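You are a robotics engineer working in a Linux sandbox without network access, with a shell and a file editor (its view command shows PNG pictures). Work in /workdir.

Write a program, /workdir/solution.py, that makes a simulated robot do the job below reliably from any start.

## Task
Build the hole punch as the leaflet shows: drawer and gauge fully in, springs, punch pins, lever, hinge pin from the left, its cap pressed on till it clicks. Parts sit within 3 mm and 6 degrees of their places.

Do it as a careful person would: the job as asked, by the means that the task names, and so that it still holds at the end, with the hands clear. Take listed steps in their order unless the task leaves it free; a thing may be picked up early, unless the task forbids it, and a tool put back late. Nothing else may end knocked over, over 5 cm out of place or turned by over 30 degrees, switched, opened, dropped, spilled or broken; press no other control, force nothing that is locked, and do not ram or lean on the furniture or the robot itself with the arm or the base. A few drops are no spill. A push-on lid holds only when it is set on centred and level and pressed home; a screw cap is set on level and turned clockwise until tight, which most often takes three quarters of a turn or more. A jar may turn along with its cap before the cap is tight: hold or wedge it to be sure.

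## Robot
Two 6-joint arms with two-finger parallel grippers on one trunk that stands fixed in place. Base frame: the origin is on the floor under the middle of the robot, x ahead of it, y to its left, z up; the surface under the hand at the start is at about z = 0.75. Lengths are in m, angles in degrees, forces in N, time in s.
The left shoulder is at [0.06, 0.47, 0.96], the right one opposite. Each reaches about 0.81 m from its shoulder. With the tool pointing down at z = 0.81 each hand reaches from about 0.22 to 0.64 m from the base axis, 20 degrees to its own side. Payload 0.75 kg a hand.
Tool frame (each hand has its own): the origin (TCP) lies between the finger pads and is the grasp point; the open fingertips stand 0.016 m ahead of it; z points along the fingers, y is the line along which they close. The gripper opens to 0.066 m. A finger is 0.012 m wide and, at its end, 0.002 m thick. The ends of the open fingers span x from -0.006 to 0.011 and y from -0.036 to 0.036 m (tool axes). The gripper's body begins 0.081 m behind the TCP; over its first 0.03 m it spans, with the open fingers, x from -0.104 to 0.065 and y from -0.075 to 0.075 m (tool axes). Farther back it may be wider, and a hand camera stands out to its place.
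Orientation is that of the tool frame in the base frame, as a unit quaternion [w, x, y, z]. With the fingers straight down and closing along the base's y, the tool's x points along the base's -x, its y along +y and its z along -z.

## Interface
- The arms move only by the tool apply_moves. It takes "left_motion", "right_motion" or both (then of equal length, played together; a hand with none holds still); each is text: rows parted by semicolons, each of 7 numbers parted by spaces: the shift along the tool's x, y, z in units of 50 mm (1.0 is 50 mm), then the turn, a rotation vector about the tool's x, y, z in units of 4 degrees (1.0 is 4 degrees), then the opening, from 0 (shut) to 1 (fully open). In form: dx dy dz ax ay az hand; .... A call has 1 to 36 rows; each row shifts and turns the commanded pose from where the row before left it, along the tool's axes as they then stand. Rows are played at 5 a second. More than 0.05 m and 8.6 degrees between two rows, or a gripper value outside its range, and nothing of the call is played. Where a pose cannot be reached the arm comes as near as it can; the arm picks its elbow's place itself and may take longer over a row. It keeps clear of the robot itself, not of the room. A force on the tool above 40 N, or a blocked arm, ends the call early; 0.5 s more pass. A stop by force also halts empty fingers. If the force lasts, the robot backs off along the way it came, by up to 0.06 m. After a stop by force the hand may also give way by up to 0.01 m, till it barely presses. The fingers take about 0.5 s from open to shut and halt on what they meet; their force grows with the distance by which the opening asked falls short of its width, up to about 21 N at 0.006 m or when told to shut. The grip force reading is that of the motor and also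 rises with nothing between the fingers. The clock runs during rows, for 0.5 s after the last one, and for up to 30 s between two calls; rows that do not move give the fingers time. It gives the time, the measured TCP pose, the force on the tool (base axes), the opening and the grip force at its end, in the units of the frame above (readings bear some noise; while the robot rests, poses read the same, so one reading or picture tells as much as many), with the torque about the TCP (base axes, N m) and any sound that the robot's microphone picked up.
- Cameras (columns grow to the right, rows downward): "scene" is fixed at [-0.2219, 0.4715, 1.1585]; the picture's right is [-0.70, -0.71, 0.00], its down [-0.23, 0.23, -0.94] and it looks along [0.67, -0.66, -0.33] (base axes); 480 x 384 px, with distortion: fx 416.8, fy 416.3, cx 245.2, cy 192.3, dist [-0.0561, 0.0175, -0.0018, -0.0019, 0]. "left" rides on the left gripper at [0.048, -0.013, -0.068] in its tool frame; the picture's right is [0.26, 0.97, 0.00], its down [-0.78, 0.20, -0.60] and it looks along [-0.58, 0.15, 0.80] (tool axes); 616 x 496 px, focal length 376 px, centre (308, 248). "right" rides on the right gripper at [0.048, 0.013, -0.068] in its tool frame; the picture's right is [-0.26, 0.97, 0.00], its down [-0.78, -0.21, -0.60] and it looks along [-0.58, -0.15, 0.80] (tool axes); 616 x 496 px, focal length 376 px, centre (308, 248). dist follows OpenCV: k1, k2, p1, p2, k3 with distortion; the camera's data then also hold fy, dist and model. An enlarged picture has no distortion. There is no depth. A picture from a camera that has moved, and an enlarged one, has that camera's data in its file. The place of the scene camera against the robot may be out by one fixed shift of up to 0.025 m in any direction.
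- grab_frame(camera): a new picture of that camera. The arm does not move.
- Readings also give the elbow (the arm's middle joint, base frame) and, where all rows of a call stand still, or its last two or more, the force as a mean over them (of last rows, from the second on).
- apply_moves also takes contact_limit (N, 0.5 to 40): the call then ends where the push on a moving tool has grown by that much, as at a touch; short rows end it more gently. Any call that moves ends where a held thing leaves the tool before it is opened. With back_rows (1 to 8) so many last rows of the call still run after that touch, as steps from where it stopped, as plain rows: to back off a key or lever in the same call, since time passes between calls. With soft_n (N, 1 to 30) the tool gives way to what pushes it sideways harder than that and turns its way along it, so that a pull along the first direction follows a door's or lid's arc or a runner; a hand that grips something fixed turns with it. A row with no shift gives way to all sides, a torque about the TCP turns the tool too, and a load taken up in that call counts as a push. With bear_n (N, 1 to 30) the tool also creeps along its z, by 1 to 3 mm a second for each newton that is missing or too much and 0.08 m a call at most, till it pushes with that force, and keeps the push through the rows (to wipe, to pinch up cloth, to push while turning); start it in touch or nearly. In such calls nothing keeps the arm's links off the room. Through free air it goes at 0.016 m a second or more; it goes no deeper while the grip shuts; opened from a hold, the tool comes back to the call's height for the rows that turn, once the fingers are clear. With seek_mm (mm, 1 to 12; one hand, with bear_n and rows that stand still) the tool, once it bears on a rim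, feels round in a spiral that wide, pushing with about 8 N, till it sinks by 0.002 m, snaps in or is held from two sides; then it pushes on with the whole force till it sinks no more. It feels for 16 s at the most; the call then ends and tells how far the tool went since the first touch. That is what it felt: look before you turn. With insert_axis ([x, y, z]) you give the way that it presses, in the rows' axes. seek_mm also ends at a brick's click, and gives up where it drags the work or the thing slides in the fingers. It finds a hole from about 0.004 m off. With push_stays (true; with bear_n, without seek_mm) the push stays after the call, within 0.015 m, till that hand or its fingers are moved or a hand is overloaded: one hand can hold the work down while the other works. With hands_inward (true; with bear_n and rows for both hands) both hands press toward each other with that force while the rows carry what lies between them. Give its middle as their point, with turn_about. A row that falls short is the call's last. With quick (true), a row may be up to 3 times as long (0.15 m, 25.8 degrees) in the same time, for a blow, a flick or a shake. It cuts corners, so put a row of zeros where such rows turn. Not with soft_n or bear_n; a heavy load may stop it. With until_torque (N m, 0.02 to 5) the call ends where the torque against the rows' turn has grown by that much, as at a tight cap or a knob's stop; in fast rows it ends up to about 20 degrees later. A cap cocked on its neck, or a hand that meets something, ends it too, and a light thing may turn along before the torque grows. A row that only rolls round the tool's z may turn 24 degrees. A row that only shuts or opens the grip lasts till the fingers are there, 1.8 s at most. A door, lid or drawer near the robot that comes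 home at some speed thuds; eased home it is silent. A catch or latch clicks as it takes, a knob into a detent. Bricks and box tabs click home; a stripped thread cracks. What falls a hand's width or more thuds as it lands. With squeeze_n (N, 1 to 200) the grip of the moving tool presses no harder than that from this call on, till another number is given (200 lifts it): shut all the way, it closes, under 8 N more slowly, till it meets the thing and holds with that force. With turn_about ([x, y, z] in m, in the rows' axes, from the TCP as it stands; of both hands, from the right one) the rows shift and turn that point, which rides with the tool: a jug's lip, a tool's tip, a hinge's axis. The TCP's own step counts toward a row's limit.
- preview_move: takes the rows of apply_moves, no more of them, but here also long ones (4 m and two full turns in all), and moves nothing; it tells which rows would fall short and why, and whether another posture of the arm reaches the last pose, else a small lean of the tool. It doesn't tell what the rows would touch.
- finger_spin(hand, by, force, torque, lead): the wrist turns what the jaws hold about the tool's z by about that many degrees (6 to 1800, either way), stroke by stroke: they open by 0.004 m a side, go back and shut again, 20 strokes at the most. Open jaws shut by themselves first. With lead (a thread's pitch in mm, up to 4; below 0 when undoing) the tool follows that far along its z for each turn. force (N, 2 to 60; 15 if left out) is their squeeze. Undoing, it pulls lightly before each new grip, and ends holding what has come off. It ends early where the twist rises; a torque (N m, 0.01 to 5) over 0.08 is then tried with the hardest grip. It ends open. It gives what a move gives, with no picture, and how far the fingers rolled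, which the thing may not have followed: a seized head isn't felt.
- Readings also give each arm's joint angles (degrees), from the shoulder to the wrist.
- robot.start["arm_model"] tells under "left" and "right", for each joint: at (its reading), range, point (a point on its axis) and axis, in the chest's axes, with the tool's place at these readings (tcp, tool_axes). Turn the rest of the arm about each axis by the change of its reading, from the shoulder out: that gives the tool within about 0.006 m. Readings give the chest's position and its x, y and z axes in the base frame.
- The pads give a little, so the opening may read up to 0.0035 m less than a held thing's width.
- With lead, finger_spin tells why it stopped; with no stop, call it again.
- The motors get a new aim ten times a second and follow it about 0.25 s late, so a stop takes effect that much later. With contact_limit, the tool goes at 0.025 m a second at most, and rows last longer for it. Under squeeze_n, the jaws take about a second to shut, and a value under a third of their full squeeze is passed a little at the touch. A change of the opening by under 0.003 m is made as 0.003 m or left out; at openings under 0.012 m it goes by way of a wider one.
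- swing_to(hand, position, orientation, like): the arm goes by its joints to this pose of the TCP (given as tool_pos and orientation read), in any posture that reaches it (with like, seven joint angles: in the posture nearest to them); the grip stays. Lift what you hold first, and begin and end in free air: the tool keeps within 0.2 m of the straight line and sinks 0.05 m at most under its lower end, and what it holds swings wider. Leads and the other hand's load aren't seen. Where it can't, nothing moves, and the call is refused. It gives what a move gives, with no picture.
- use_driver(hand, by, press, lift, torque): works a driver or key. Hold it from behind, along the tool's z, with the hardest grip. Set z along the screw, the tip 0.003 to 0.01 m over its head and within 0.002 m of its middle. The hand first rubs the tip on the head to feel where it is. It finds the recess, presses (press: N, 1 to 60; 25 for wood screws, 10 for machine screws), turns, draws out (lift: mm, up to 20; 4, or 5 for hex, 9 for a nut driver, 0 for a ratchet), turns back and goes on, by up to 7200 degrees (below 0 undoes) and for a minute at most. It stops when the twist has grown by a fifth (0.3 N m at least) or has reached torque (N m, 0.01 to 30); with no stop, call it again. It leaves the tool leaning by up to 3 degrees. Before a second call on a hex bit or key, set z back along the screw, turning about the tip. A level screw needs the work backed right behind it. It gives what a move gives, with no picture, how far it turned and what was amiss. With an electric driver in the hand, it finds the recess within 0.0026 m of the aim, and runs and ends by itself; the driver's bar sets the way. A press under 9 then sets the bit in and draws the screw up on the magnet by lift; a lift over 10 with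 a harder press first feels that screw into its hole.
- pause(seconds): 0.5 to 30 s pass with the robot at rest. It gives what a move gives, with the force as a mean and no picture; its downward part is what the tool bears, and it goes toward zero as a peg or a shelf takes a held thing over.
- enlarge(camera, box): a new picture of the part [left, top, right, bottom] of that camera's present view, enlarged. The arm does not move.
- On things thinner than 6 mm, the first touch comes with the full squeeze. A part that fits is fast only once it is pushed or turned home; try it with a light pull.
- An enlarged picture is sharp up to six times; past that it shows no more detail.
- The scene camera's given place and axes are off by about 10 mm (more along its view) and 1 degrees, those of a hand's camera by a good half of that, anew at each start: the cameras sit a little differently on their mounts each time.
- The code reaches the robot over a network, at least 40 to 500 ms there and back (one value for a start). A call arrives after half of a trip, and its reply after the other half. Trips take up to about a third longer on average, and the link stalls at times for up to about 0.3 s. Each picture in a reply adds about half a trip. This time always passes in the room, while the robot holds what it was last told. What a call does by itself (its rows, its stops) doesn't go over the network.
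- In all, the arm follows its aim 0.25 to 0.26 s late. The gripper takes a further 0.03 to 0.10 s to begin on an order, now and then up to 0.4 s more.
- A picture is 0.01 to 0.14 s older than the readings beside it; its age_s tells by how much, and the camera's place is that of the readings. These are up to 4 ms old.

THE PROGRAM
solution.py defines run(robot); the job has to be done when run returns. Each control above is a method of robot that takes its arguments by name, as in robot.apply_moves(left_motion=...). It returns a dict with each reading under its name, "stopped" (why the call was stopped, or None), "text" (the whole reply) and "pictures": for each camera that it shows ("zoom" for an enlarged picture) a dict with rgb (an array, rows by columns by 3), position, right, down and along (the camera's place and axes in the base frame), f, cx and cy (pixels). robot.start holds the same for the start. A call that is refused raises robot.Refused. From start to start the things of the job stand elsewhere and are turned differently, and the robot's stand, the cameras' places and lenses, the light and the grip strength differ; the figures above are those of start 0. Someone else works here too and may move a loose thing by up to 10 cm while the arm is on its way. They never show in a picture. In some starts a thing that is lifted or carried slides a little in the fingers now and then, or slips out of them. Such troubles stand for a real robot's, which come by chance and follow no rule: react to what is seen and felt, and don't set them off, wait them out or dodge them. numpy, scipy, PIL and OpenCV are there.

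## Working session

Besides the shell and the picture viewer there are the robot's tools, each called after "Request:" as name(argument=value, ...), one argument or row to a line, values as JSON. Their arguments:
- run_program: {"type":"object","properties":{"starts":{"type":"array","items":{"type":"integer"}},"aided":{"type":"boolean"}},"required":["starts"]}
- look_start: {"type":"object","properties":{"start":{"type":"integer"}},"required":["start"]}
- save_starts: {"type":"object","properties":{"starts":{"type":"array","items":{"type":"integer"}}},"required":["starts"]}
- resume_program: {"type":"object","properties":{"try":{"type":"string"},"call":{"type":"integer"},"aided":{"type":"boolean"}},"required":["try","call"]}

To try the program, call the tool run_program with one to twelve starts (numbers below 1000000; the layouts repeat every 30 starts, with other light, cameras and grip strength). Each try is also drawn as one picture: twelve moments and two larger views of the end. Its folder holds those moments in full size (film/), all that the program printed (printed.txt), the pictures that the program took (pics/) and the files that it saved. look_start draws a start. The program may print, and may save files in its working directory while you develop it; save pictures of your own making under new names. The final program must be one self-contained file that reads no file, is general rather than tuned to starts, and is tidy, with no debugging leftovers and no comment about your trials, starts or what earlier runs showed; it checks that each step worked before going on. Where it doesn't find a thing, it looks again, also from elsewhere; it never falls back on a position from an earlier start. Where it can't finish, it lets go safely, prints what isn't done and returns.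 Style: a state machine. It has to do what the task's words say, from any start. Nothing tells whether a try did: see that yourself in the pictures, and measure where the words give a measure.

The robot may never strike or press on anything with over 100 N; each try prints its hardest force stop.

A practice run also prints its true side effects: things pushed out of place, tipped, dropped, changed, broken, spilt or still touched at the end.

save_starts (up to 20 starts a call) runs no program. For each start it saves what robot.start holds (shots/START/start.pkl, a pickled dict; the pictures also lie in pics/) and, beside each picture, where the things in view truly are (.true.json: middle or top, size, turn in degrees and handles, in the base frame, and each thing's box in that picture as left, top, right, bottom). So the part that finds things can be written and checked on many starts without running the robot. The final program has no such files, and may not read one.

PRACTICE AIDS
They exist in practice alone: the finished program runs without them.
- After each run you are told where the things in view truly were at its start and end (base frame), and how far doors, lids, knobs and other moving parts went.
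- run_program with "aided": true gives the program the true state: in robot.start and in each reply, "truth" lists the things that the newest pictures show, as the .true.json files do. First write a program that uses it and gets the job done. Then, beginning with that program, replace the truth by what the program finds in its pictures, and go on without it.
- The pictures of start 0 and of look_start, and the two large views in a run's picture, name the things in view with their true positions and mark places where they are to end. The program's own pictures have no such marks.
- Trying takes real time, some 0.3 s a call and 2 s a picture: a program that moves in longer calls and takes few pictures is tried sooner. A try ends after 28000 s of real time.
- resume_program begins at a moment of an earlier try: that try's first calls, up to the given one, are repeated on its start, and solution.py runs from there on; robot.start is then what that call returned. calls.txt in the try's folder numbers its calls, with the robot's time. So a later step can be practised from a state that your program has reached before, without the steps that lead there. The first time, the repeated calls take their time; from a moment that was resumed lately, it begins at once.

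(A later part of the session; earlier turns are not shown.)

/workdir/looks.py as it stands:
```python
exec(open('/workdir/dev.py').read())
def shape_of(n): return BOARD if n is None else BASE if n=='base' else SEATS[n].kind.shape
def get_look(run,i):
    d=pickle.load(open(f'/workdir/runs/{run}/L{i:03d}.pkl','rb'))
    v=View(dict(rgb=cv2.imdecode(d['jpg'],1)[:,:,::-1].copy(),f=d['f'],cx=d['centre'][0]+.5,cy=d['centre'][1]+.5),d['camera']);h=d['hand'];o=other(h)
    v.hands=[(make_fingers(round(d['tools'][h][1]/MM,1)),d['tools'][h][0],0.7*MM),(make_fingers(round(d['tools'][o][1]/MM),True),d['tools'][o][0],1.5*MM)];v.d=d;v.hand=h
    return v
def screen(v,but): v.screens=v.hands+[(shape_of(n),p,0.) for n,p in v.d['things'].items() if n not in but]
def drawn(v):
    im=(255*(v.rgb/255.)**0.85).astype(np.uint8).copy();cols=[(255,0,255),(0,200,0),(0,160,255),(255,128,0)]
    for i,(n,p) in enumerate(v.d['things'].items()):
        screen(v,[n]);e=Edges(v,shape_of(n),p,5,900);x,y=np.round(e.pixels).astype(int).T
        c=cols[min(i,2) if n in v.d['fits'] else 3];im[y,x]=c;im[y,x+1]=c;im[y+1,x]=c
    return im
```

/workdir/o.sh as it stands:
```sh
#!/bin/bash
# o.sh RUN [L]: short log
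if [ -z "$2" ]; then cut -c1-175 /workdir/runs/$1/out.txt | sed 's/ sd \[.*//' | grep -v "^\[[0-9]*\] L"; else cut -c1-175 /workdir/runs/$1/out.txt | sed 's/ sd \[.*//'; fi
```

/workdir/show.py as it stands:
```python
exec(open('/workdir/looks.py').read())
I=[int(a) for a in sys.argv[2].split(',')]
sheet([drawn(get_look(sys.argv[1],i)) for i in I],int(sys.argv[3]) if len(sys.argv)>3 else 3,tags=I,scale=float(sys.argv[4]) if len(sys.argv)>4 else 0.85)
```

```bash
cd /workdir; for r in 53 46 56; do echo "--- $r"; ./o.sh 037_start$r L | grep -B7 -A1 "PRINT Trouble" | cut -c1-150 | head -36; done
```

```text
--- 53
[39] find gauge [-82.28 307.26  -0.74] [ -0.23   0.53 -89.98] merit 2.0709307 cpu 31
[39] find right spring [144.74 175.3   -0.05] [-0.26 -0.03  0.21] merit 0.97913635 cpu 32
[39] find left spring [135.83  95.35   0.07] [-0.06 -0.21  0.11] merit 0.97765875 cpu 33
[41] ==== S02 choose None None cpu 33 t 117.1
[41] ==== S03 pick drawer ('right', 12) cpu 33 t 117.1
[43] L10 right z1.0 board:0.85/333(1.6,0.4d) base:0.75/490(0.3,0.1d) drawer:0.05/227!(0.0,0.0d)
[44] L11 right z1.0 board:0.85/321(0.1,0.0d) base:0.75/490(0.1,0.0d) drawer:0.05/236!(0.0,0.0d)
[44] PRINT Trouble in pick: the drawer is not where it was
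[44] ==== S04 recover drawer ('right', 12) cpu 35 t 121.2
--
[465] watch left True [-159.86   13.25  136.03]
[466] L233 left z1.0 board:0.85/360(0.2,0.0d) base:0.79/263(0.2,0.1d)
[468] L234 left z1.0 board:0.84/359(0.0,0.0d) base:0.78/262(0.1,0.0d) cap:0.73/26(0.8,0.1d)
[469] L235 left z4.8 board:0.93/355(0.1,0.0d) base:0.86/189(0.1,0.0d) cap:0.94/115(0.2,0.3d)
[470] L236 right z1.0 board:0.85/427(0.4,0.1d) base:0.71/371(0.1,0.1d) cap:0.75/98(0.1,0.1d)
[471] L237 right z1.5 board:0.82/178(0.1,0.0d) base:0.71/368(0.0,0.0d) cap:0.74/152(0.0,0.1d)
[471]    F r look short 23.3 aside [ 0.1 -0.5] rot [ 0.3 -0.2 -0.1] F [ 0.1  1.6 -0.6] base [ 0.93 -0.86] 1.4
[471] PRINT Trouble in insert: there is no free way for the left hand
[471] ==== S48 recover cap ('right', 20) cpu 130 t 967.7
--- 46
[114] L44 left z5.0 board:0.92/188(0.0,0.0d) base:0.80/371(0.1,0.0d) drawer:0.66/166(3.8,2.3d)
[114] examine drawer True [1.37 1.46 3.26]
[114] check drawer choose [1.37 1.46 3.26] [-1.54 -2.41 -0.43] [-2.34  1.07 -2.  ] base [0.38 0.11 0.22] [0.03 0.01 0.08]
[114] ==== S10 choose drawer ('right', 20) cpu 86 t 289.3
[114] ==== S11 pick gauge ('left', 20) cpu 86 t 289.3
[116] L45 left z1.0 board:0.94/175(1.4,0.1d) base:0.80/407(0.6,0.1d) gauge:0.12/44!(0.0,0.0d)
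[117] L46 left z1.0 board:0.94/179(0.2,0.0d) base:0.79/417(0.2,0.0d) gauge:0.09/44!(0.0,0.0d)
[117] PRINT Trouble in pick: the gauge is not where it was
[117] ==== S12 recover gauge ('left', 20) cpu 86 t 299.1
--
[486] watch left True [-180.38   19.64  193.54]
[487] L240 left z1.0 board:0.89/318(0.4,0.1d) base:0.81/258(0.1,0.0d)
[489] L241 left z1.0 board:0.90/304(0.1,0.0d) base:0.81/259(0.0,0.0d) cap:0.48/21(0.3,0.1d)
[490] L242 left z5.0 board:0.92/478(0.1,0.0d) base:0.79/186(0.1,0.0d) cap:0.90/92(1.9,0.8d)
[491] L243 right z1.0 board:0.87/446(0.3,0.1d) base:0.72/334(0.1,0.0d) cap:0.64/88(0.9,0.4d)
[492] L244 right z1.7 board:0.86/121(0.1,0.0d) base:0.68/353(0.0,0.0d) cap:0.63/152(0.1,0.4d)
[492]    F r look short 25.2 aside [-1.6 -1.2] rot [-0.6  0.  -0.2] F [-0.3  1.3 -0.5] base [0.53 0.69] 0.1
[492] PRINT Trouble in insert: there is no free way for the left hand
[492] ==== S50 recover cap ('right', 20) cpu 155 t 1064.5
--
[505] watch left True [-160.72   11.51  139.29]
[506] L249 left z1.0 board:0.87/323(0.3,0.0d) base:0.81/249(0.2,0.1d)
[508] L250 left z1.0 board:0.87/322(0.0,0.0d) base:0.80/249(0.1,0.0d) cap:0.75/25(0.4,0.2d)
[509] L251 left z4.8 board:0.92/410(0.1,0.0d) base:0.81/189(0.1,0.0d) cap:0.91/118(0.3,0.7d)
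[510] L252 right z1.0 board:0.88/442(0.1,0.1d) base:0.74/344(0.1,0.0d) cap:0.67/90(0.0,0.1d)
[511] L253 right z1.7 board:0.88/115(0.0,0.0d) base:0.68/355(0.1,0.0d) cap:0.64/153(0.0,0.2d)
[511]    F r look short 22.7 aside [-0.4  1.4] rot [ 0.3 -0.3 -0. ] F [ 6.   5.2 -1. ] base [0.6  0.71] 0.0
[511] PRINT Trouble in insert: there is no free way for the left hand
[511] ==== S55 recover cap ('right', 20) cpu 159 t 1123.6
--
[542] watch left True [-159.73   12.14  137.65]
[543] L264 left z1.0 board:0.87/322(0.3,0.1d) base:0.82/249(0.3,0.0d)
[545] L265 left z1.0 board:0.87/323(0.1,0.0d) base:0.81/254(0.1,0.0d) cap:0.68/24(1.0,0.1d)
[546] L266 left z4.7 board:0.92/384(0.1,0.0d) base:0.83/174(0.1,0.0d) cap:0.90/107(0.1,0.2d)
[547] L267 right z1.0 board:0.87/447(0.1,0.0d) base:0.72/346(0.1,0.0d) cap:0.67/93(0.1,0.1d)
[548] L268 right z1.7 board:0.87/130(0.0,0.0d) base:0.68/369(0.0,0.0d) cap:0.66/159(0.0,0.2d)
--- 56
[205] prefers left spring False
[205] examine left spring True [-0.92  0.74  1.1 ]
[205] check left spring choose [-0.92  0.74  1.1 ] [-0.31 -0.51 -0.91] [ 0.38 -1.03 -0.77] base [-0.15 -0.16  0.34] [0.02 0.04 0.16]
[205] ==== S20 choose left spring ('right', 20) cpu 63 t 391.9
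[205] ==== S21 pick right spring ('right', 20) cpu 64 t 391.9
[208] L94 right z1.0 board:0.93/351(0.3,0.1d) base:0.69/22(0.4,0.1d) right spring:0.04/55!(0.0,0.0d)
[209] L95 right z3.4 board:0.76/59(0.0,0.0d) right spring:0.05/188!(0.0,0.0d)
[209] PRINT Trouble in pick: the right spring is not where it was
[209] ==== S22 recover right spring ('right', 20) cpu 65 t 406.5
--
[488] watch left True [-159.56   12.36  138.75]
[489] L237 left z1.0 board:0.83/355(0.1,0.0d) base:0.72/257(0.2,0.1d)
[491] L238 left z1.0 board:0.83/355(0.0,0.0d) base:0.71/255(0.1,0.0d) cap:0.61/26(1.4,0.0d)
[492] L239 left z4.7 board:0.89/368(0.1,0.0d) base:0.69/168(0.1,0.0d) cap:0.87/117(0.1,0.4d)
[493] L240 right z1.0 board:0.87/475(0.3,0.1d) base:0.79/354(0.1,0.0d) cap:0.76/90(0.0,0.1d)
[494] L241 right z1.8 board:0.86/123(0.0,0.0d) base:0.75/376(0.0,0.0d) cap:0.74/159(0.0,0.2d)
[494]    F r look short 23.8 aside [ 0.6 -1.7] rot [ 0.2 -0.4 -0.1] F [4.1 3.2 0.6] base [ 1.12 -1.07] -0.8
[494] PRINT Trouble in insert: there is no free way for the left hand
[494] ==== S52 recover cap ('right', 20) cpu 126 t 918.6
```

```bash
cd /workdir; python3 show.py 037_start35 85,86,87,91,93,94,95,100,102 3 0.8; ./o.sh 037_start35 L | grep -B9 -A3 "held thing left" | grep -v TEXT | cut -c1-150 | head -50
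```

```text
[43] find lever [ 99.19 274.81  18.44] [-0.18  0.33  0.09] merit 1.1888692 cpu 101
[43] find gauge [-45.74 292.97  -0.4 ] [ 0.42 -0.42 92.9 ] merit 1.1744518 cpu 109
[43] find right spring [144.24 112.68   0.15] [-0.08  0.06  0.19] merit 0.5990213 cpu 117
[43] find left spring [111.5  201.44  -0.07] [-0.09  0.05 -0.14] merit 0.3693132 cpu 126
[45] ==== S02 choose None None cpu 126 t 177.2
[45] ==== S03 pick drawer ('right', 12) cpu 126 t 177.2
[47] L12 right z1.0 board:0.83/443(1.6,0.2d) base:0.57/75(0.5,0.1d) drawer:0.96/217(1.0,0.8d)
[48] L13 right z1.0 board:0.84/446(0.1,0.0d) base:0.68/64(0.1,0.0d) drawer:0.96/220(0.1,0.1d)
[50] L14 right z1.0 board:0.84/429(0.3,0.1d) base:0.59/19(0.7,0.1d) drawer:0.96/246(0.2,0.1d)
[55] STOPPED stopped in row 8 (right hand): the held thing left the tool; the commanded pose is now the measured one
[56] PRINT Trouble in pick: the robot stopped: stopped in row 8 (right hand): the held thing left the tool; the commanded pose is now the measured one
[56] ==== S04 recover drawer ('right', 12) cpu 126 t 196.9
[61] L15 left z1.0 board:0.94/345(1.2,0.2d) base:0.75/414(0.3,0.1d)
[63] ==== S05 choose drawer ('right', 12) cpu 127 t 221.9
--
[65] L16 right z1.0 board:0.80/482(0.7,0.2d)
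[67] L17 right z1.0 board:0.87/307(0.8,0.3d)
[69] L18 right z1.0 board:0.94/133(0.4,0.1d)
[69] find drawer [ -69.32 -278.17    1.51] [-0.9   1.91 39.69] merit 1.0899056196212769 cpu 132
[69] ==== S07 choose drawer ('right', 12) cpu 132 t 233.2
[69] ==== S08 pick drawer ('right', 12) cpu 132 t 233.2
[71] L19 right z1.0 board:0.83/439(0.6,0.0d) base:0.47/45(0.4,0.1d) drawer:0.96/211(1.1,1.4d)
[72] L20 right z1.0 board:0.83/448(0.1,0.0d) base:0.63/32(0.1,0.0d) drawer:0.95/213(0.1,0.1d)
[74] L21 right z1.0 board:0.83/462(0.3,0.1d) base:0.02/19!(0.0,0.0d) drawer:0.95/246(0.1,0.1d)
[79] STOPPED stopped in row 9 (right hand): the held thing left the tool; the commanded pose is now the measured one
[80] PRINT Trouble in pick: the robot stopped: stopped in row 9 (right hand): the held thing left the tool; the commanded pose is now the measured one
[80] ==== S09 recover drawer ('right', 12) cpu 133 t 260.6
[85] L22 left z1.0 board:0.94/354(0.7,0.2d) base:0.75/412(0.1,0.1d)
[87] ==== S10 choose drawer ('right', 12) cpu 133 t 285.4
```

View /workdir/pics/a.png

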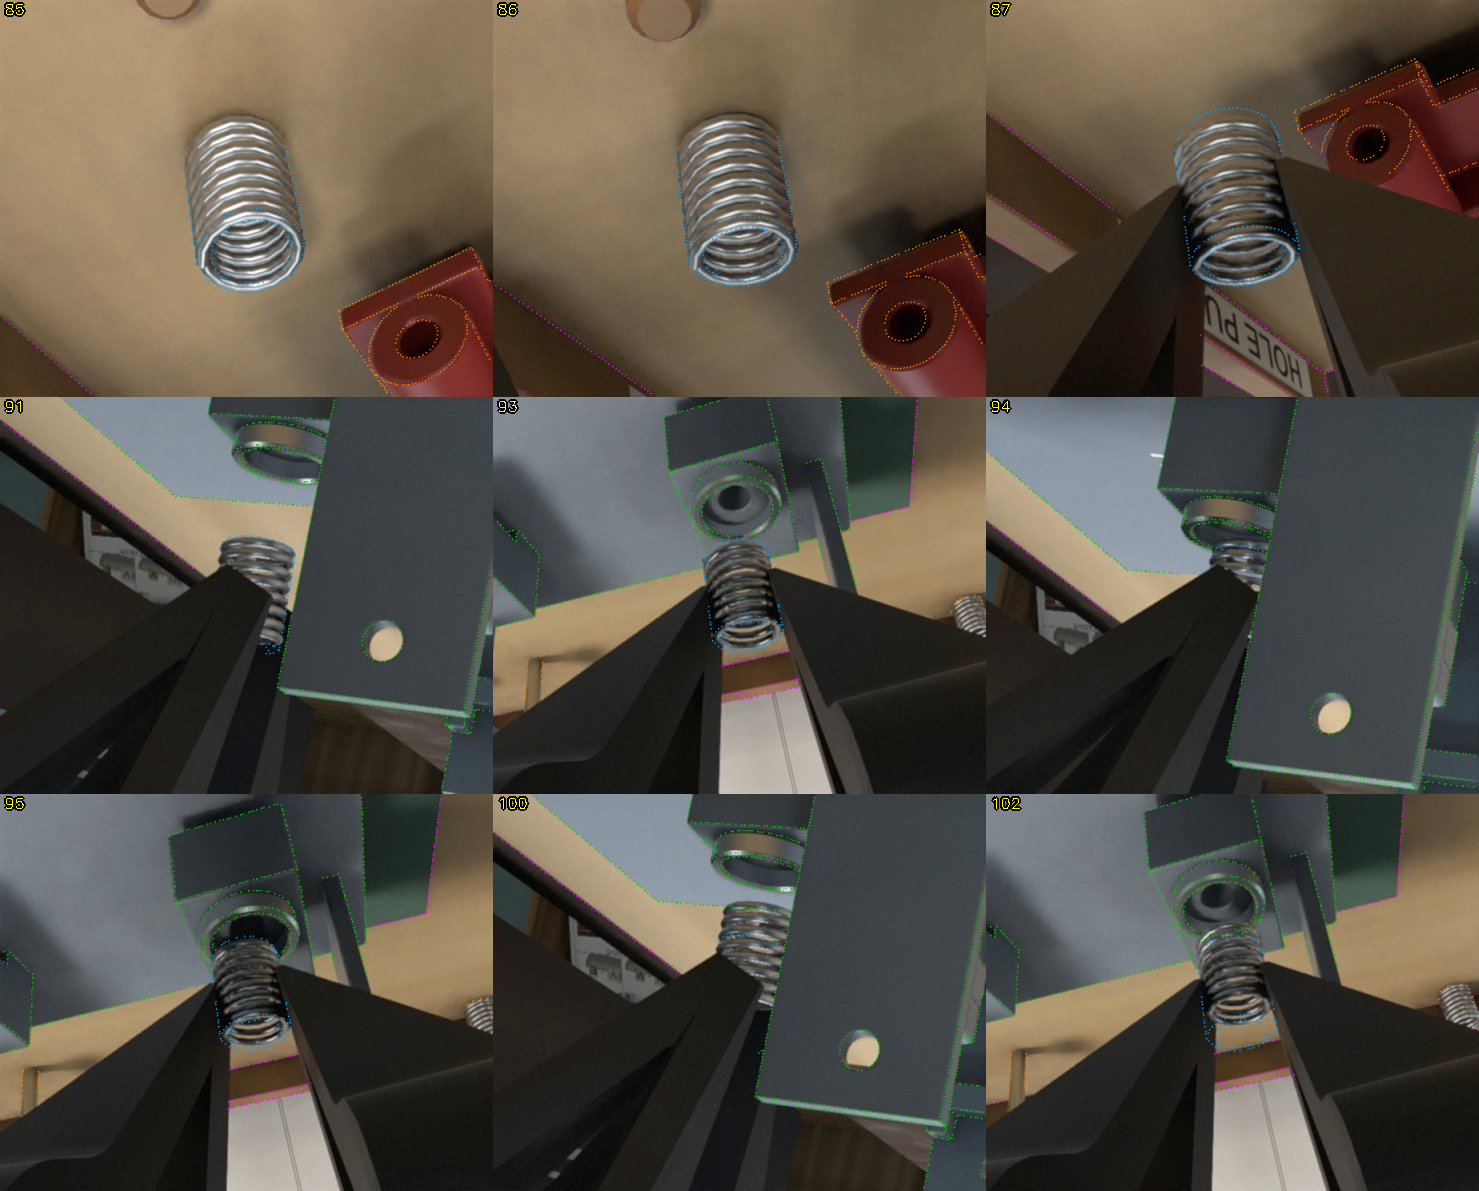

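```bash
cd /workdir; ./o.sh 037_start57 L | sed -n '/insert hinge pin/,$p' | cut -c1-170 | head -60
```

```text
[459] ==== S47 insert hinge pin ('left', 20) cpu 182 t 958.4
[462] L217 left z1.0 board:0.92/370(0.5,0.1d) base:0.79/74(0.2,0.0d)
[463] watch right True [-176.25   29.57  136.73]
[464] L218 right z1.0 board:0.87/440(0.3,0.1d) base:0.83/247(0.1,0.0d)
[466] L219 right z1.0 board:0.87/439(0.1,0.0d) base:0.82/245(0.0,0.0d) hinge pin:0.65/82(0.6,0.2d)
[467] L220 right z5.0 board:0.79/243(0.1,0.0d) base:0.71/234(0.1,0.1d) hinge pin:0.86/172(0.8,0.5d)
[468] L221 left z1.0 board:0.92/321(0.5,0.1d) base:0.77/55(0.1,0.0d) hinge pin:0.77/80(0.1,0.0d)
[469] L222 left z4.2 board:0.91/186(0.1,0.0d)
[469]    F l look short 138.4 aside [-2.2 -0.7] rot [ 0.1 -0.2  0.4] F [ 3.2 -3.4 -2. ] base [ 0.1  -0.72] 0.5
[470]    F l slide 129.5 short 130.7 aside [ 1.  -0.8] rot [0.1 0.2 0. ] F [-3.2  3.4 -1.2]
[471] L223 right z5.0 board:0.77/201(0.2,0.0d) base:0.73/216(0.4,0.3d) hinge pin:0.85/174(0.7,0.2d)
[472] L224 left z4.2 board:0.93/168(0.4,0.1d)
[472]    F l look short 130.5 aside [ 1.1 -0.7] rot [0.1 0.1 0.5] F [-3.2  3.4 -1.2] base [ 0.36 -1.05] 0.8
[473]    F l peck 120.0 short 124.7 aside [ 0.8 -5.7] rot [0.4 0.8 0.2] F [-8.3 12.1  1. ]
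[474]    F l peck 120.0 short 121.6 aside [-0.2 -1.9] rot [0.  0.4 0.1] F [-6.8  8.2  0.4]
[475] L225 right z5.0 board:0.80/169(0.2,0.0d) base:0.74/220(0.2,0.0d) hinge pin:0.93/140(3.8,3.3d)
[476] L226 left z4.1 board:0.91/120(0.1,0.0d)
[476]    F l look short 121.7 aside [-6.6  2.2] rot [ 0.7 -1.6  2.6] F [-6.8  8.2  0.4] base [ 0.54 -1.16] 0.8
[477]    F l peck 115.5 short 114.9 aside [-4.1 -3.6] rot [0.4 0.5 0.6] F [-7.   8.9  0.8]
[478] L227 right z5.0 board:0.81/167(0.1,0.0d) base:0.73/230(0.1,0.0d) hinge pin:0.74/159(3.8,2.9d)
[479] L228 left z4.0 board:0.94/50(0.2,0.0d)
[479]    F l look short 114.3 aside [-8.2  2.4] rot [ 0.7 -1.9  2.3] F [-7.   8.9  0.8] base [ 0.75 -1.11] 0.8
[480]    F l slide 21.5 short 32.2 aside [ 7.2 -5.6] rot [-0.4  1.2  0.3] F [-3.4  9.2 -0.8]
[481] L229 right z5.0 base:0.16/132!(0.0,0.0d)
[482] L230 left z4.0 board:0.89/83(0.4,0.1d) base:0.52/19(1.2,0.3d)
[482] PRINT Trouble in insert: the base is not as it should be
[482] ==== S48 recover hinge pin ('left', 20) cpu 186 t 1004.8
[488] L231 right z1.0 board:0.89/490(0.4,0.1d) base:0.09/166!(0.0,0.0d)
[491] L232 right z1.0 board:0.86/464(0.1,0.2d) base:0.25/147!(0.0,0.0d)
[493] L233 right z1.0 board:0.89/478(0.2,0.2d) base:0.24/164!(0.0,0.0d)
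[495] L234 right z1.0 board:0.95/393(0.2,0.1d) base:0.22/268!(0.0,0.0d)
[495] find base False merit None cpu 204
[495] PRINT Trouble in recover: the base is nowhere to be seen
[495] ==== S49 recover hinge pin ('left', 20) cpu 204 t 1043.6
[498] L235 right z1.0 board:0.89/490(0.3,0.1d) base:0.11/165!(0.0,0.0d)
[501] L236 right z1.0 board:0.90/490(0.2,0.1d) base:0.32/159!(0.0,0.0d)
[503] L237 right z1.0 board:0.97/490(0.3,0.1d) base:0.16/192!(0.0,0.0d)
[505] L238 right z1.0 board:0.92/490(0.3,0.1d) base:0.25/121!(0.0,0.0d)
[505] find base False merit None cpu 221
[505] PRINT Trouble in recover: the base is nowhere to be seen
[505] ==== S50 recover hinge pin ('left', 20) cpu 221 t 1088.5
[508] L239 right z1.0 board:0.88/490(0.3,0.1d) base:0.20/204!(0.0,0.0d)
[511] L240 right z1.0 board:0.91/490(0.2,0.1d) base:0.32/160!(0.0,0.0d)
[513] L241 right z1.0 board:0.97/490(0.5,0.2d) base:0.18/198!(0.0,0.0d)
[515] L242 right z1.0 board:0.92/490(0.5,0.0d) base:0.34/146!(0.0,0.0d)
[515] find base False merit None cpu 239
[515] PRINT Trouble in recover: the base is nowhere to be seen
[515] DEV STOP
[515] PRINT Not done: lever, hinge pin, cap
[515] END cpu 239 t 1129.3
```

```bash
cd /workdir; python3 show.py 037_start57 220,221,222,223,225,227,229,231,234 3 0.8
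```

```text
(no output)
```

View /workdir/pics/a.png

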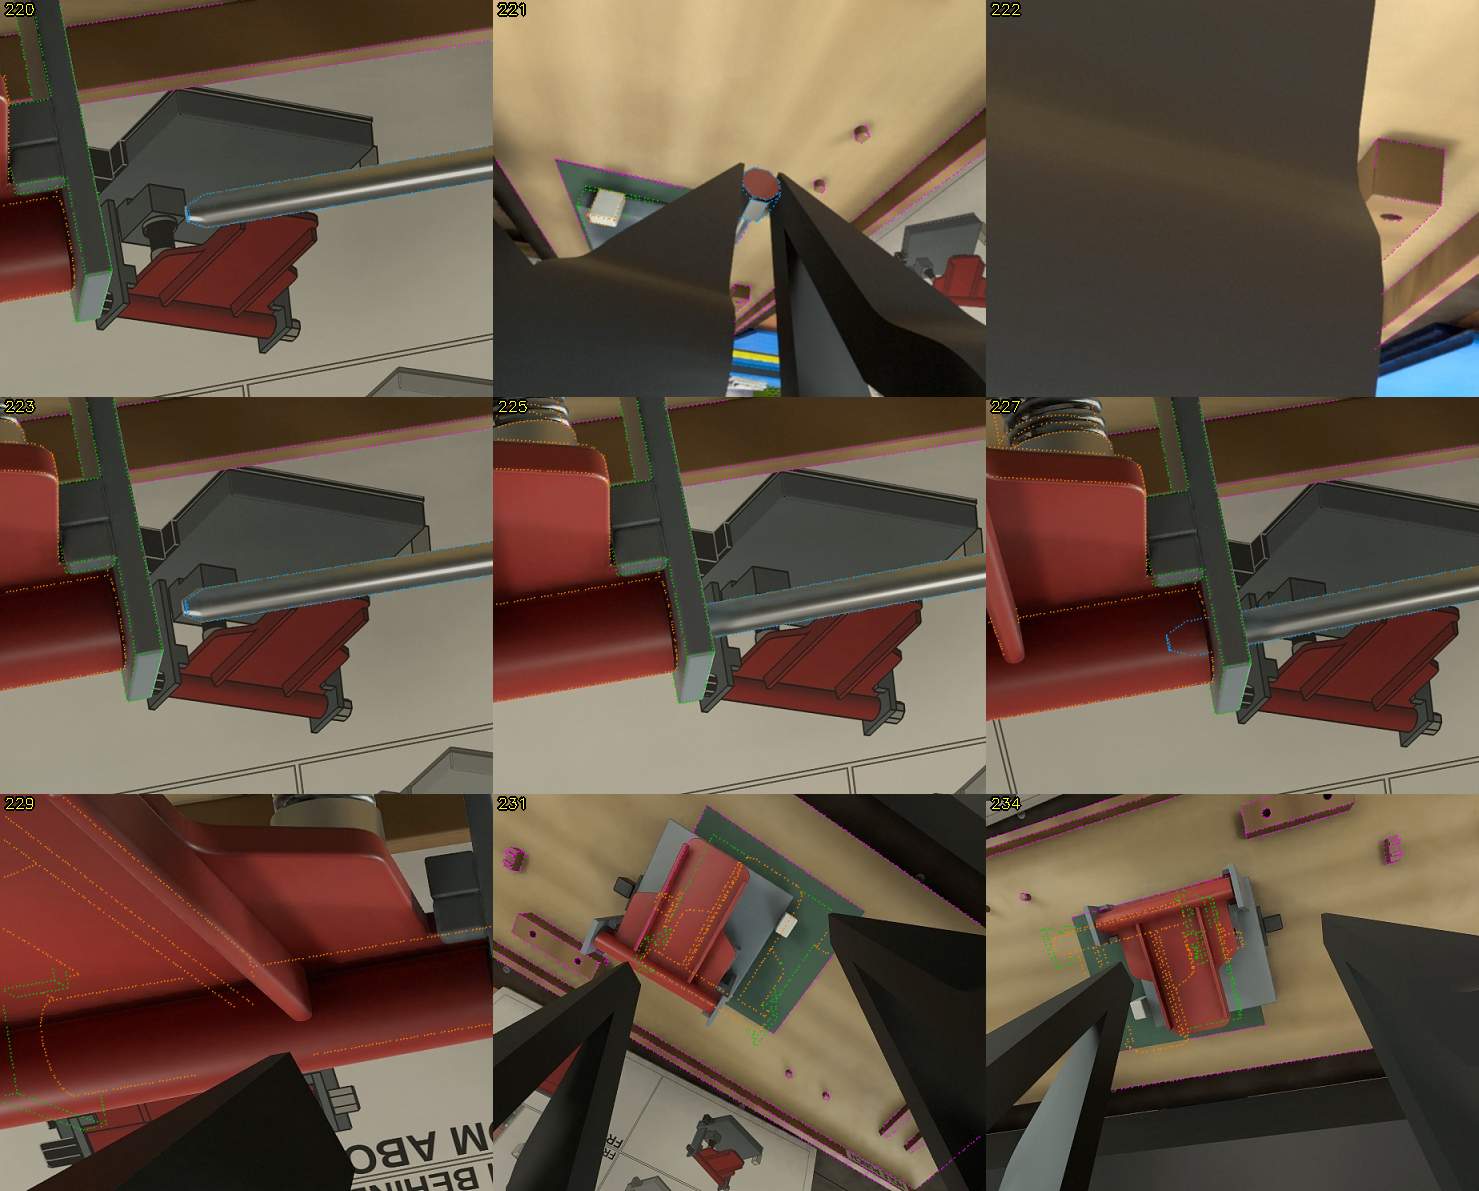

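```bash
cd /workdir; for r in 53 46 56 32; do echo "--- $r"; ./o.sh 037_start$r | sed -n '/insert hinge pin/,/check hinge pin/p' | grep "F l" | cut -c1-95 ; done
```

```text
--- 53
[423]    F l look short 135.7 aside [1.3 1.6] rot [-0.5 -0.  -0.1] F [ 0.2  0.5 -0.8] base [ 0.
[424]    F l slide 129.5 short 129.9 aside [-0.8 -0.7] rot [0.1 0.2 0.1] F [ 0.2  0.3 -2.8]
[426]    F l look short 129.7 aside [-0.6 -1. ] rot [-0.   0.3  0.1] F [ 0.2  0.3 -2.8] base [ 
[427]    F l peck 120.0 short 120.0 aside [-0.4 -1.1] rot [ 0.1  0.3 -0.1] F [-5.8  5.   1.1]
[429]    F l look short 120.0 aside [-0.4 -1.2] rot [-0.1  0.1 -0.1] F [-5.8  5.   1.1] base [ 
[430]    F l peck 115.5 short 115.6 aside [-0.3 -0. ] rot [ 0.1  0.1 -0. ] F [-6.2  5.8  0.5]
[432]    F l look short 115.6 aside [-0.4  0.2] rot [-0.2  0.1  0.1] F [-6.2  5.8  0.5] base [ 
[433]    F l slide 21.5 short 23.2 aside [-0.8 -0. ] rot [-0.1  0.3  0.2] F [ 1.3 -1.2 -2.8]
[435]    F l look short 22.4 aside [-0.5 -0.3] rot [-0.2  0.2  0.3] F [ 1.3 -1.2 -2.8] base [ 0
[436]    F l peck 12.0 short 13.1 aside [-0.1 -0.8] rot [ 0.2  0.4 -0.2] F [-5.7  8.1 -0.2]
[438]    F l look short 13.2 aside [-0.2 -0.6] rot [ 0.1  0.3 -0.1] F [-5.7  8.1 -0.2] base [ 0
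[439]    F l slide 1.0 short 3.2 aside [ 0.3 -0.7] rot [ 0.1  0.4 -0.1] F [ 1.4 -0.5 -2. ]
[441]    F l look short 3.6 aside [ 0.3 -0.7] rot [-0.1  0.3 -0.2] F [ 1.4 -0.5 -2. ] base [ 0.
[442]    F l slide 0.0 short 1.0 aside [-0.3 -0.6] rot [ 0.3  0.3 -0.1] F [-0.3  0.5 -1. ]
[444]    F l look short 1.5 aside [-0.2 -0.7] rot [ 0.   0.3 -0.1] F [-0.3  0.5 -1. ] base [ 0.
--- 46
[441]    F l look short 136.3 aside [-2.2 -1.6] rot [0.  0.2 0.5] F [ 0.9 -1.7 -1.8] base [0.25
[442]    F l slide 129.5 short 130.6 aside [ 0.9 -0.4] rot [ 0.3  0.1 -0.3] F [ 1.1 -0.5 -1.1]
[444]    F l look short 130.0 aside [ 0.6 -0.5] rot [ 0.2 -0.  -0.2] F [ 1.1 -0.5 -1.1] base [0
[445]    F l peck 120.0 short 122.6 aside [ 0.9 -0.9] rot [0.  0.1 0. ] F [-7.4  6.3  0.7]
[446]    F l peck 120.0 short 121.5 aside [-0.5 -0.3] rot [-0.   0.2  0.3] F [-7.9  4.7  0.3]
[448]    F l look short 121.4 aside [-0.5 -0.3] rot [-0.1  0.3  0.4] F [-7.9  4.7  0.3] base [0
[449]    F l peck 115.5 short 117.0 aside [ 0.7 -1.8] rot [0.2 0.3 0. ] F [-7.6  5.5  0.1]
[451]    F l look short 116.9 aside [ 0.4 -1.4] rot [0.1 0.2 0.1] F [-7.6  5.5  0.1] base [0.24
[452]    F l slide 21.5 short 22.2 aside [-0.  -0.5] rot [0.1 0.2 0.4] F [ 4.  -3.  -0.3]
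[454]    F l look short 22.4 aside [-0.  -0.6] rot [-0.1  0.   0.4] F [ 4.  -3.  -0.3] base [0.
[455]    F l peck 12.0 short 13.4 aside [-0.  -0.9] rot [-0.2  0.2  0.5] F [-8.6  9.5  1.6]
[457]    F l look short 13.6 aside [-0.1 -0.7] rot [-0.3  0.1  0.4] F [-8.6  9.5  1.6] base [0.
[458]    F l slide 1.0 short 2.5 aside [ 0.2 -0.6] rot [-0.1  0.2  0.2] F [-3.2  3.8 -0.5]
[460]    F l look short 3.1 aside [ 0.1 -0.2] rot [-0.3  0.1  0.2] F [-3.2  3.8 -0.5] base [0.1
[461]    F l slide 0.0 short 1.4 aside [ 0.5 -0.5] rot [ 0.1  0.2 -0. ] F [ 3.  -2.8 -0.1]
[463]    F l look short 1.5 aside [ 0.2 -0.2] rot [0.  0.1 0.1] F [ 3.  -2.8 -0.1] base [0.1  0
--- 56
[444]    F l look short 136.1 aside [-0.7 -2.2] rot [-0.2 -0.   0.3] F [-4.   4.  -1.3] base [0
[445]    F l slide 129.5 short 129.1 aside [-0.4 -0.4] rot [0.2 0.  0.2] F [-0.2 -1.  -0.7]
[447]    F l look short 129.3 aside [-0.5 -0.3] rot [ 0.1 -0.1  0.3] F [-0.2 -1.  -0.7] base [0
[448]    F l peck 120.0 short 123.7 aside [ 1.3 -4.3] rot [0.1 0.7 0.2] F [-8.5 12.8  1.1]
[449]    F l peck 120.0 short 121.2 aside [ 0.5 -1.5] rot [0.  0.3 0.2] F [-6.9  9.2  0.4]
[451]    F l look short 121.5 aside [0.  1.4] rot [-0.2 -0.2  0.4] F [-6.9  9.2  0.4] base [0.2
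[452]    F l peck 115.5 short 116.5 aside [ 0.7 -2.4] rot [ 0.2  0.4 -0.1] F [-6.5  9.5  1.5]
[454]    F l look short 116.6 aside [ 0.6 -1. ] rot [-0.2 -0.3  0.2] F [-6.5  9.5  1.5] base [ 
[456]    F l slide 21.5 short 22.7 aside [ 1.  -1.1] rot [0.1 0.4 0.1] F [-4.8  8.8 -2.4]
[458]    F l look short 24.2 aside [ 1.3 -1.2] rot [-0.3  0.3 -0.7] F [-4.8  8.8 -2.4] base [ 0
[459]    F l slide 21.5 short 21.1 aside [ 1.1 -0.2] rot [-0.   0.1 -0.2] F [ 3.6 -5.1  0.4]
[461]    F l look short 21.0 aside [ 1.2 -0.2] rot [-0.2  0.1 -0.1] F [ 3.6 -5.1  0.4] base [ 0
[462]    F l peck 12.0 short 12.8 aside [ 0.8 -0.7] rot [ 0.1  0.2 -0. ] F [-9.3 16.8  1.6]
[464]    F l look short 12.9 aside [ 0.8 -0.5] rot [-0.1  0.   0.1] F [-9.3 16.8  1.6] base [ 0
[465]    F l slide 1.0 short 0.8 aside [ 0.4 -0.5] rot [0.1 0.5 0.1] F [-8.2 13.4 -1.5]
[467]    F l look short 1.4 aside [ 0.4 -0.4] rot [-0.1  0.3  0. ] F [-8.2 13.4 -1.5] base [ 0.
--- 32
[452]    F l look short 138.4 aside [-1.5 -6.1] rot [-0.3  3.   0.3] F [-3.9  2.8 -0.7] base [-
[453]    F l slide 129.5 short 128.4 aside [-0.8 -0.4] rot [0.3 0.1 0.2] F [ 0.3 -0.1 -1.8]
[455]    F l look short 129.1 aside [-1.  -0.9] rot [0.3 0.3 0.3] F [ 0.3 -0.1 -1.8] base [-0.3
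[456]    F l peck 120.0 short 120.3 aside [-0.2 -0. ] rot [-0.4 -0.   0.2] F [-7.2  5.3  1.5]
[458]    F l look short 120.3 aside [-0.3 -0.5] rot [-0.4  0.2  0.2] F [-7.2  5.3  1.5] base [-
[459]    F l peck 115.5 short 114.8 aside [0.1 0.1] rot [-0.2  0.1  0.4] F [-8.4  5.4  1.3]
[461]    F l look short 114.7 aside [ 0.2 -0.3] rot [-0.2  0.3  0.3] F [-8.4  5.4  1.3] base [-
[462]    F l slide 21.5 short 20.2 aside [0.1 0.3] rot [-0.1  0.2  0.4] F [ 4.3 -2.6  0.3]
[464]    F l look short 20.3 aside [ 0.1 -0.5] rot [-0.   0.2  0.6] F [ 4.3 -2.6  0.3] base [-0
[465]    F l peck 12.0 short 12.6 aside [ 0.5 -0.6] rot [-0.   0.1  0. ] F [-7.2  7.6  0.4]
[467]    F l look short 12.2 aside [ 0.3 -0.9] rot [-0.1  0.2  0.1] F [-7.2  7.6  0.4] base [-0
[468]    F l slide 1.0 short 0.8 aside [-0.1 -0.3] rot [0.2 0.2 0.1] F [-4.7  3.7 -0.6]
[470]    F l look short 1.0 aside [0.  0.1] rot [0.1 0.3 0. ] F [-4.7  3.7 -0.6] base [-0.76 -0
```

```bash
cd /workdir; for r in 53 46 56 57 32; do echo "--- $r"; ./o.sh 037_start$r | sed -n '/insert .* spring/,/check .* spring choose/p' | grep "peck\|rim\|look\|examine" | sed 's/ rot \[[^]]*\]//; s/ base.*//; s/^\[[0-9]*\] *//; s/ F \[.* \([-0-9.]*\) *\]/ Fz\1/' | tr -s ' ' | tr '\n' ';' | sed 's/F [lr] //g; s/short //g; s/aside //g; s/examine/\n   ex/g'; echo; done
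```

```text
--- 53
look 14.5 [-1.1 -0.6] Fz-1.9;peck 0.2 3.9 [-0. 3.4] Fz8.6;look 3.6 [-0. 3.9] Fz8.6;look 8.5 [0.9 0.4] Fz-1.1;rim done 8.5 [0.9 0.4];peck 0.3 -0.0 [ 0.3 -0.7] Fz2.7;look 0.0 [ 0.1 -0.4] Fz2.7;
   ex left spring True [-1.09 0.72 1.2 ];look 12.1 [-0.4 0.8] Fz-1.3;peck 0.2 2.8 [ 5.2 -2.8] Fz6.9;look 3.0 [ 5.5 -2.2] Fz6.9;look 7.9 [-0.9 -1.4] Fz-0.8;rim done 7.9 [-0.9 -1.4];peck 0.3 -0.4 [ 0.3 -0.4] Fz5.2;look -0.5 [ 0.3 -0.4] Fz5.2;
   ex right spring True [-2.09 0.73 0.78];
--- 46
look 17.0 [-0.3 1.7] Fz-0.6;peck 0.2 3.3 [2.4 4.7] Fz7.4;look 2.8 [2.2 3.9] Fz7.4;look 7.2 [-0.5 0.2] Fz-0.5;rim done 7.2 [-0.5 0.2];peck 0.3 0.6 [1. 0.1] Fz3.3;look -0.0 [ 0.7 -0.2] Fz3.3;
   ex left spring True [-1.67 0.22 1.83];look 17.4 [-0.9 -1.1] Fz-1.1;peck 0.2 4.2 [4.2 0.5] Fz7.3;look 4.1 [4.1 0.6] Fz7.3;look 7.8 [-0.8 -0.5] Fz-2.1;rim done 7.8 [-0.8 -0.5];peck 0.3 0.6 [0.6 0.8] Fz4.2;look 0.2 [0.4 0.4] Fz4.2;
   ex right spring True [-0.47 0.29 2.18];
--- 56
look 15.8 [ 1. -0.4] Fz-1.4;peck 0.2 4.9 [1.5 3. ] Fz10.5;look 5.2 [1.1 3.1] Fz10.5;look 9.6 [-0.5 0.9] Fz-1.9;rim done 9.6 [-0.5 0.9];peck 0.3 0.5 [0.8 0.8] Fz3.3;look 0.2 [0.7 0.9] Fz3.3;
   ex left spring True [-0.92 0.74 1.1 ];look 16.9 [-0.8 1.6] Fz-0.5;peck 0.2 4.4 [ 2.8 -4.1] Fz10.7;look 4.1 [ 2.4 -3.9] Fz10.7;look 7.4 [-2.3 2.1] Fz-0.8;look 8.9 [ 0.9 -1.1] Fz0.1;rim done 8.9 [ 0.9 -1.1];peck 0.3 0.1 [ 0.3 -0.5] Fz4.6;look 0.0 [ 0.5 -0.3] Fz4.6;
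   ex right spring True [-0.12 0.48 1.93];
--- 57
look 17.4 [1.7 0.2] Fz-0.9;peck 0.2 4.0 [0.9 2.1] Fz7.4;look 4.0 [1.4 2.4] Fz7.4;look 10.5 [ 0.1 -1.8] Fz-0.9;look 10.0 [-0.2 0.5] Fz-0.4;rim done 10.0 [-0.2 0.5];peck 0.3 4.4 [ 1.3 -2.4] Fz8.5;peck 0.3 0.8 [-0.3 0.7] Fz3.9;look 0.6 [-0.4 0.7] Fz3.9;
   ex left spring True [-0.91 0.64 1.53];look 15.8 [ 1. -2.2] Fz-1.3;peck 0.2 4.2 [-5.2 1.7] Fz7.8;look 3.9 [-5. 2.3] Fz7.8;look 10.8 [0.2 0.2] Fz-0.8;rim done 10.8 [0.2 0.2];peck 0.3 0.5 [-0.3 -0.9] Fz4.6;look 0.0 [-0. -0.8] Fz4.6;
   ex right spring True [-0.74 0.56 2.65];
--- 32
look 16.5 [0.5 0.4] Fz-0.4;peck 0.2 2.4 [0.3 4.2] Fz5.6;look 2.8 [0.5 3.8] Fz5.6;look 8.9 [ 1.2 -0.5] Fz-1.6;rim done 8.9 [ 1.2 -0.5];peck 0.3 0.6 [-0.1 -0.1] Fz2.6;look 0.2 [-0.1 -0.4] Fz2.6;
   ex left spring True [-0.12 1.02 1.24];look 17.1 [-0.6 0.5] Fz;peck 0.2 4.2 [ 3.6 -1.3] Fz6.8;look 4.2 [ 3.9 -1.5] Fz6.8;look 8.0 [-1.9 -1.7] Fz-1.4;look 9.1 [-0.2 -0.6] Fz-0.1;rim done 9.1 [-0.2 -0.6];peck 0.3 0.1 [ 0.6 -0.2] Fz3.9;look 0.3 [ 0.4 -0.5] Fz3.9;
   ex right spring True [-0.53 1.4 3.02];
```

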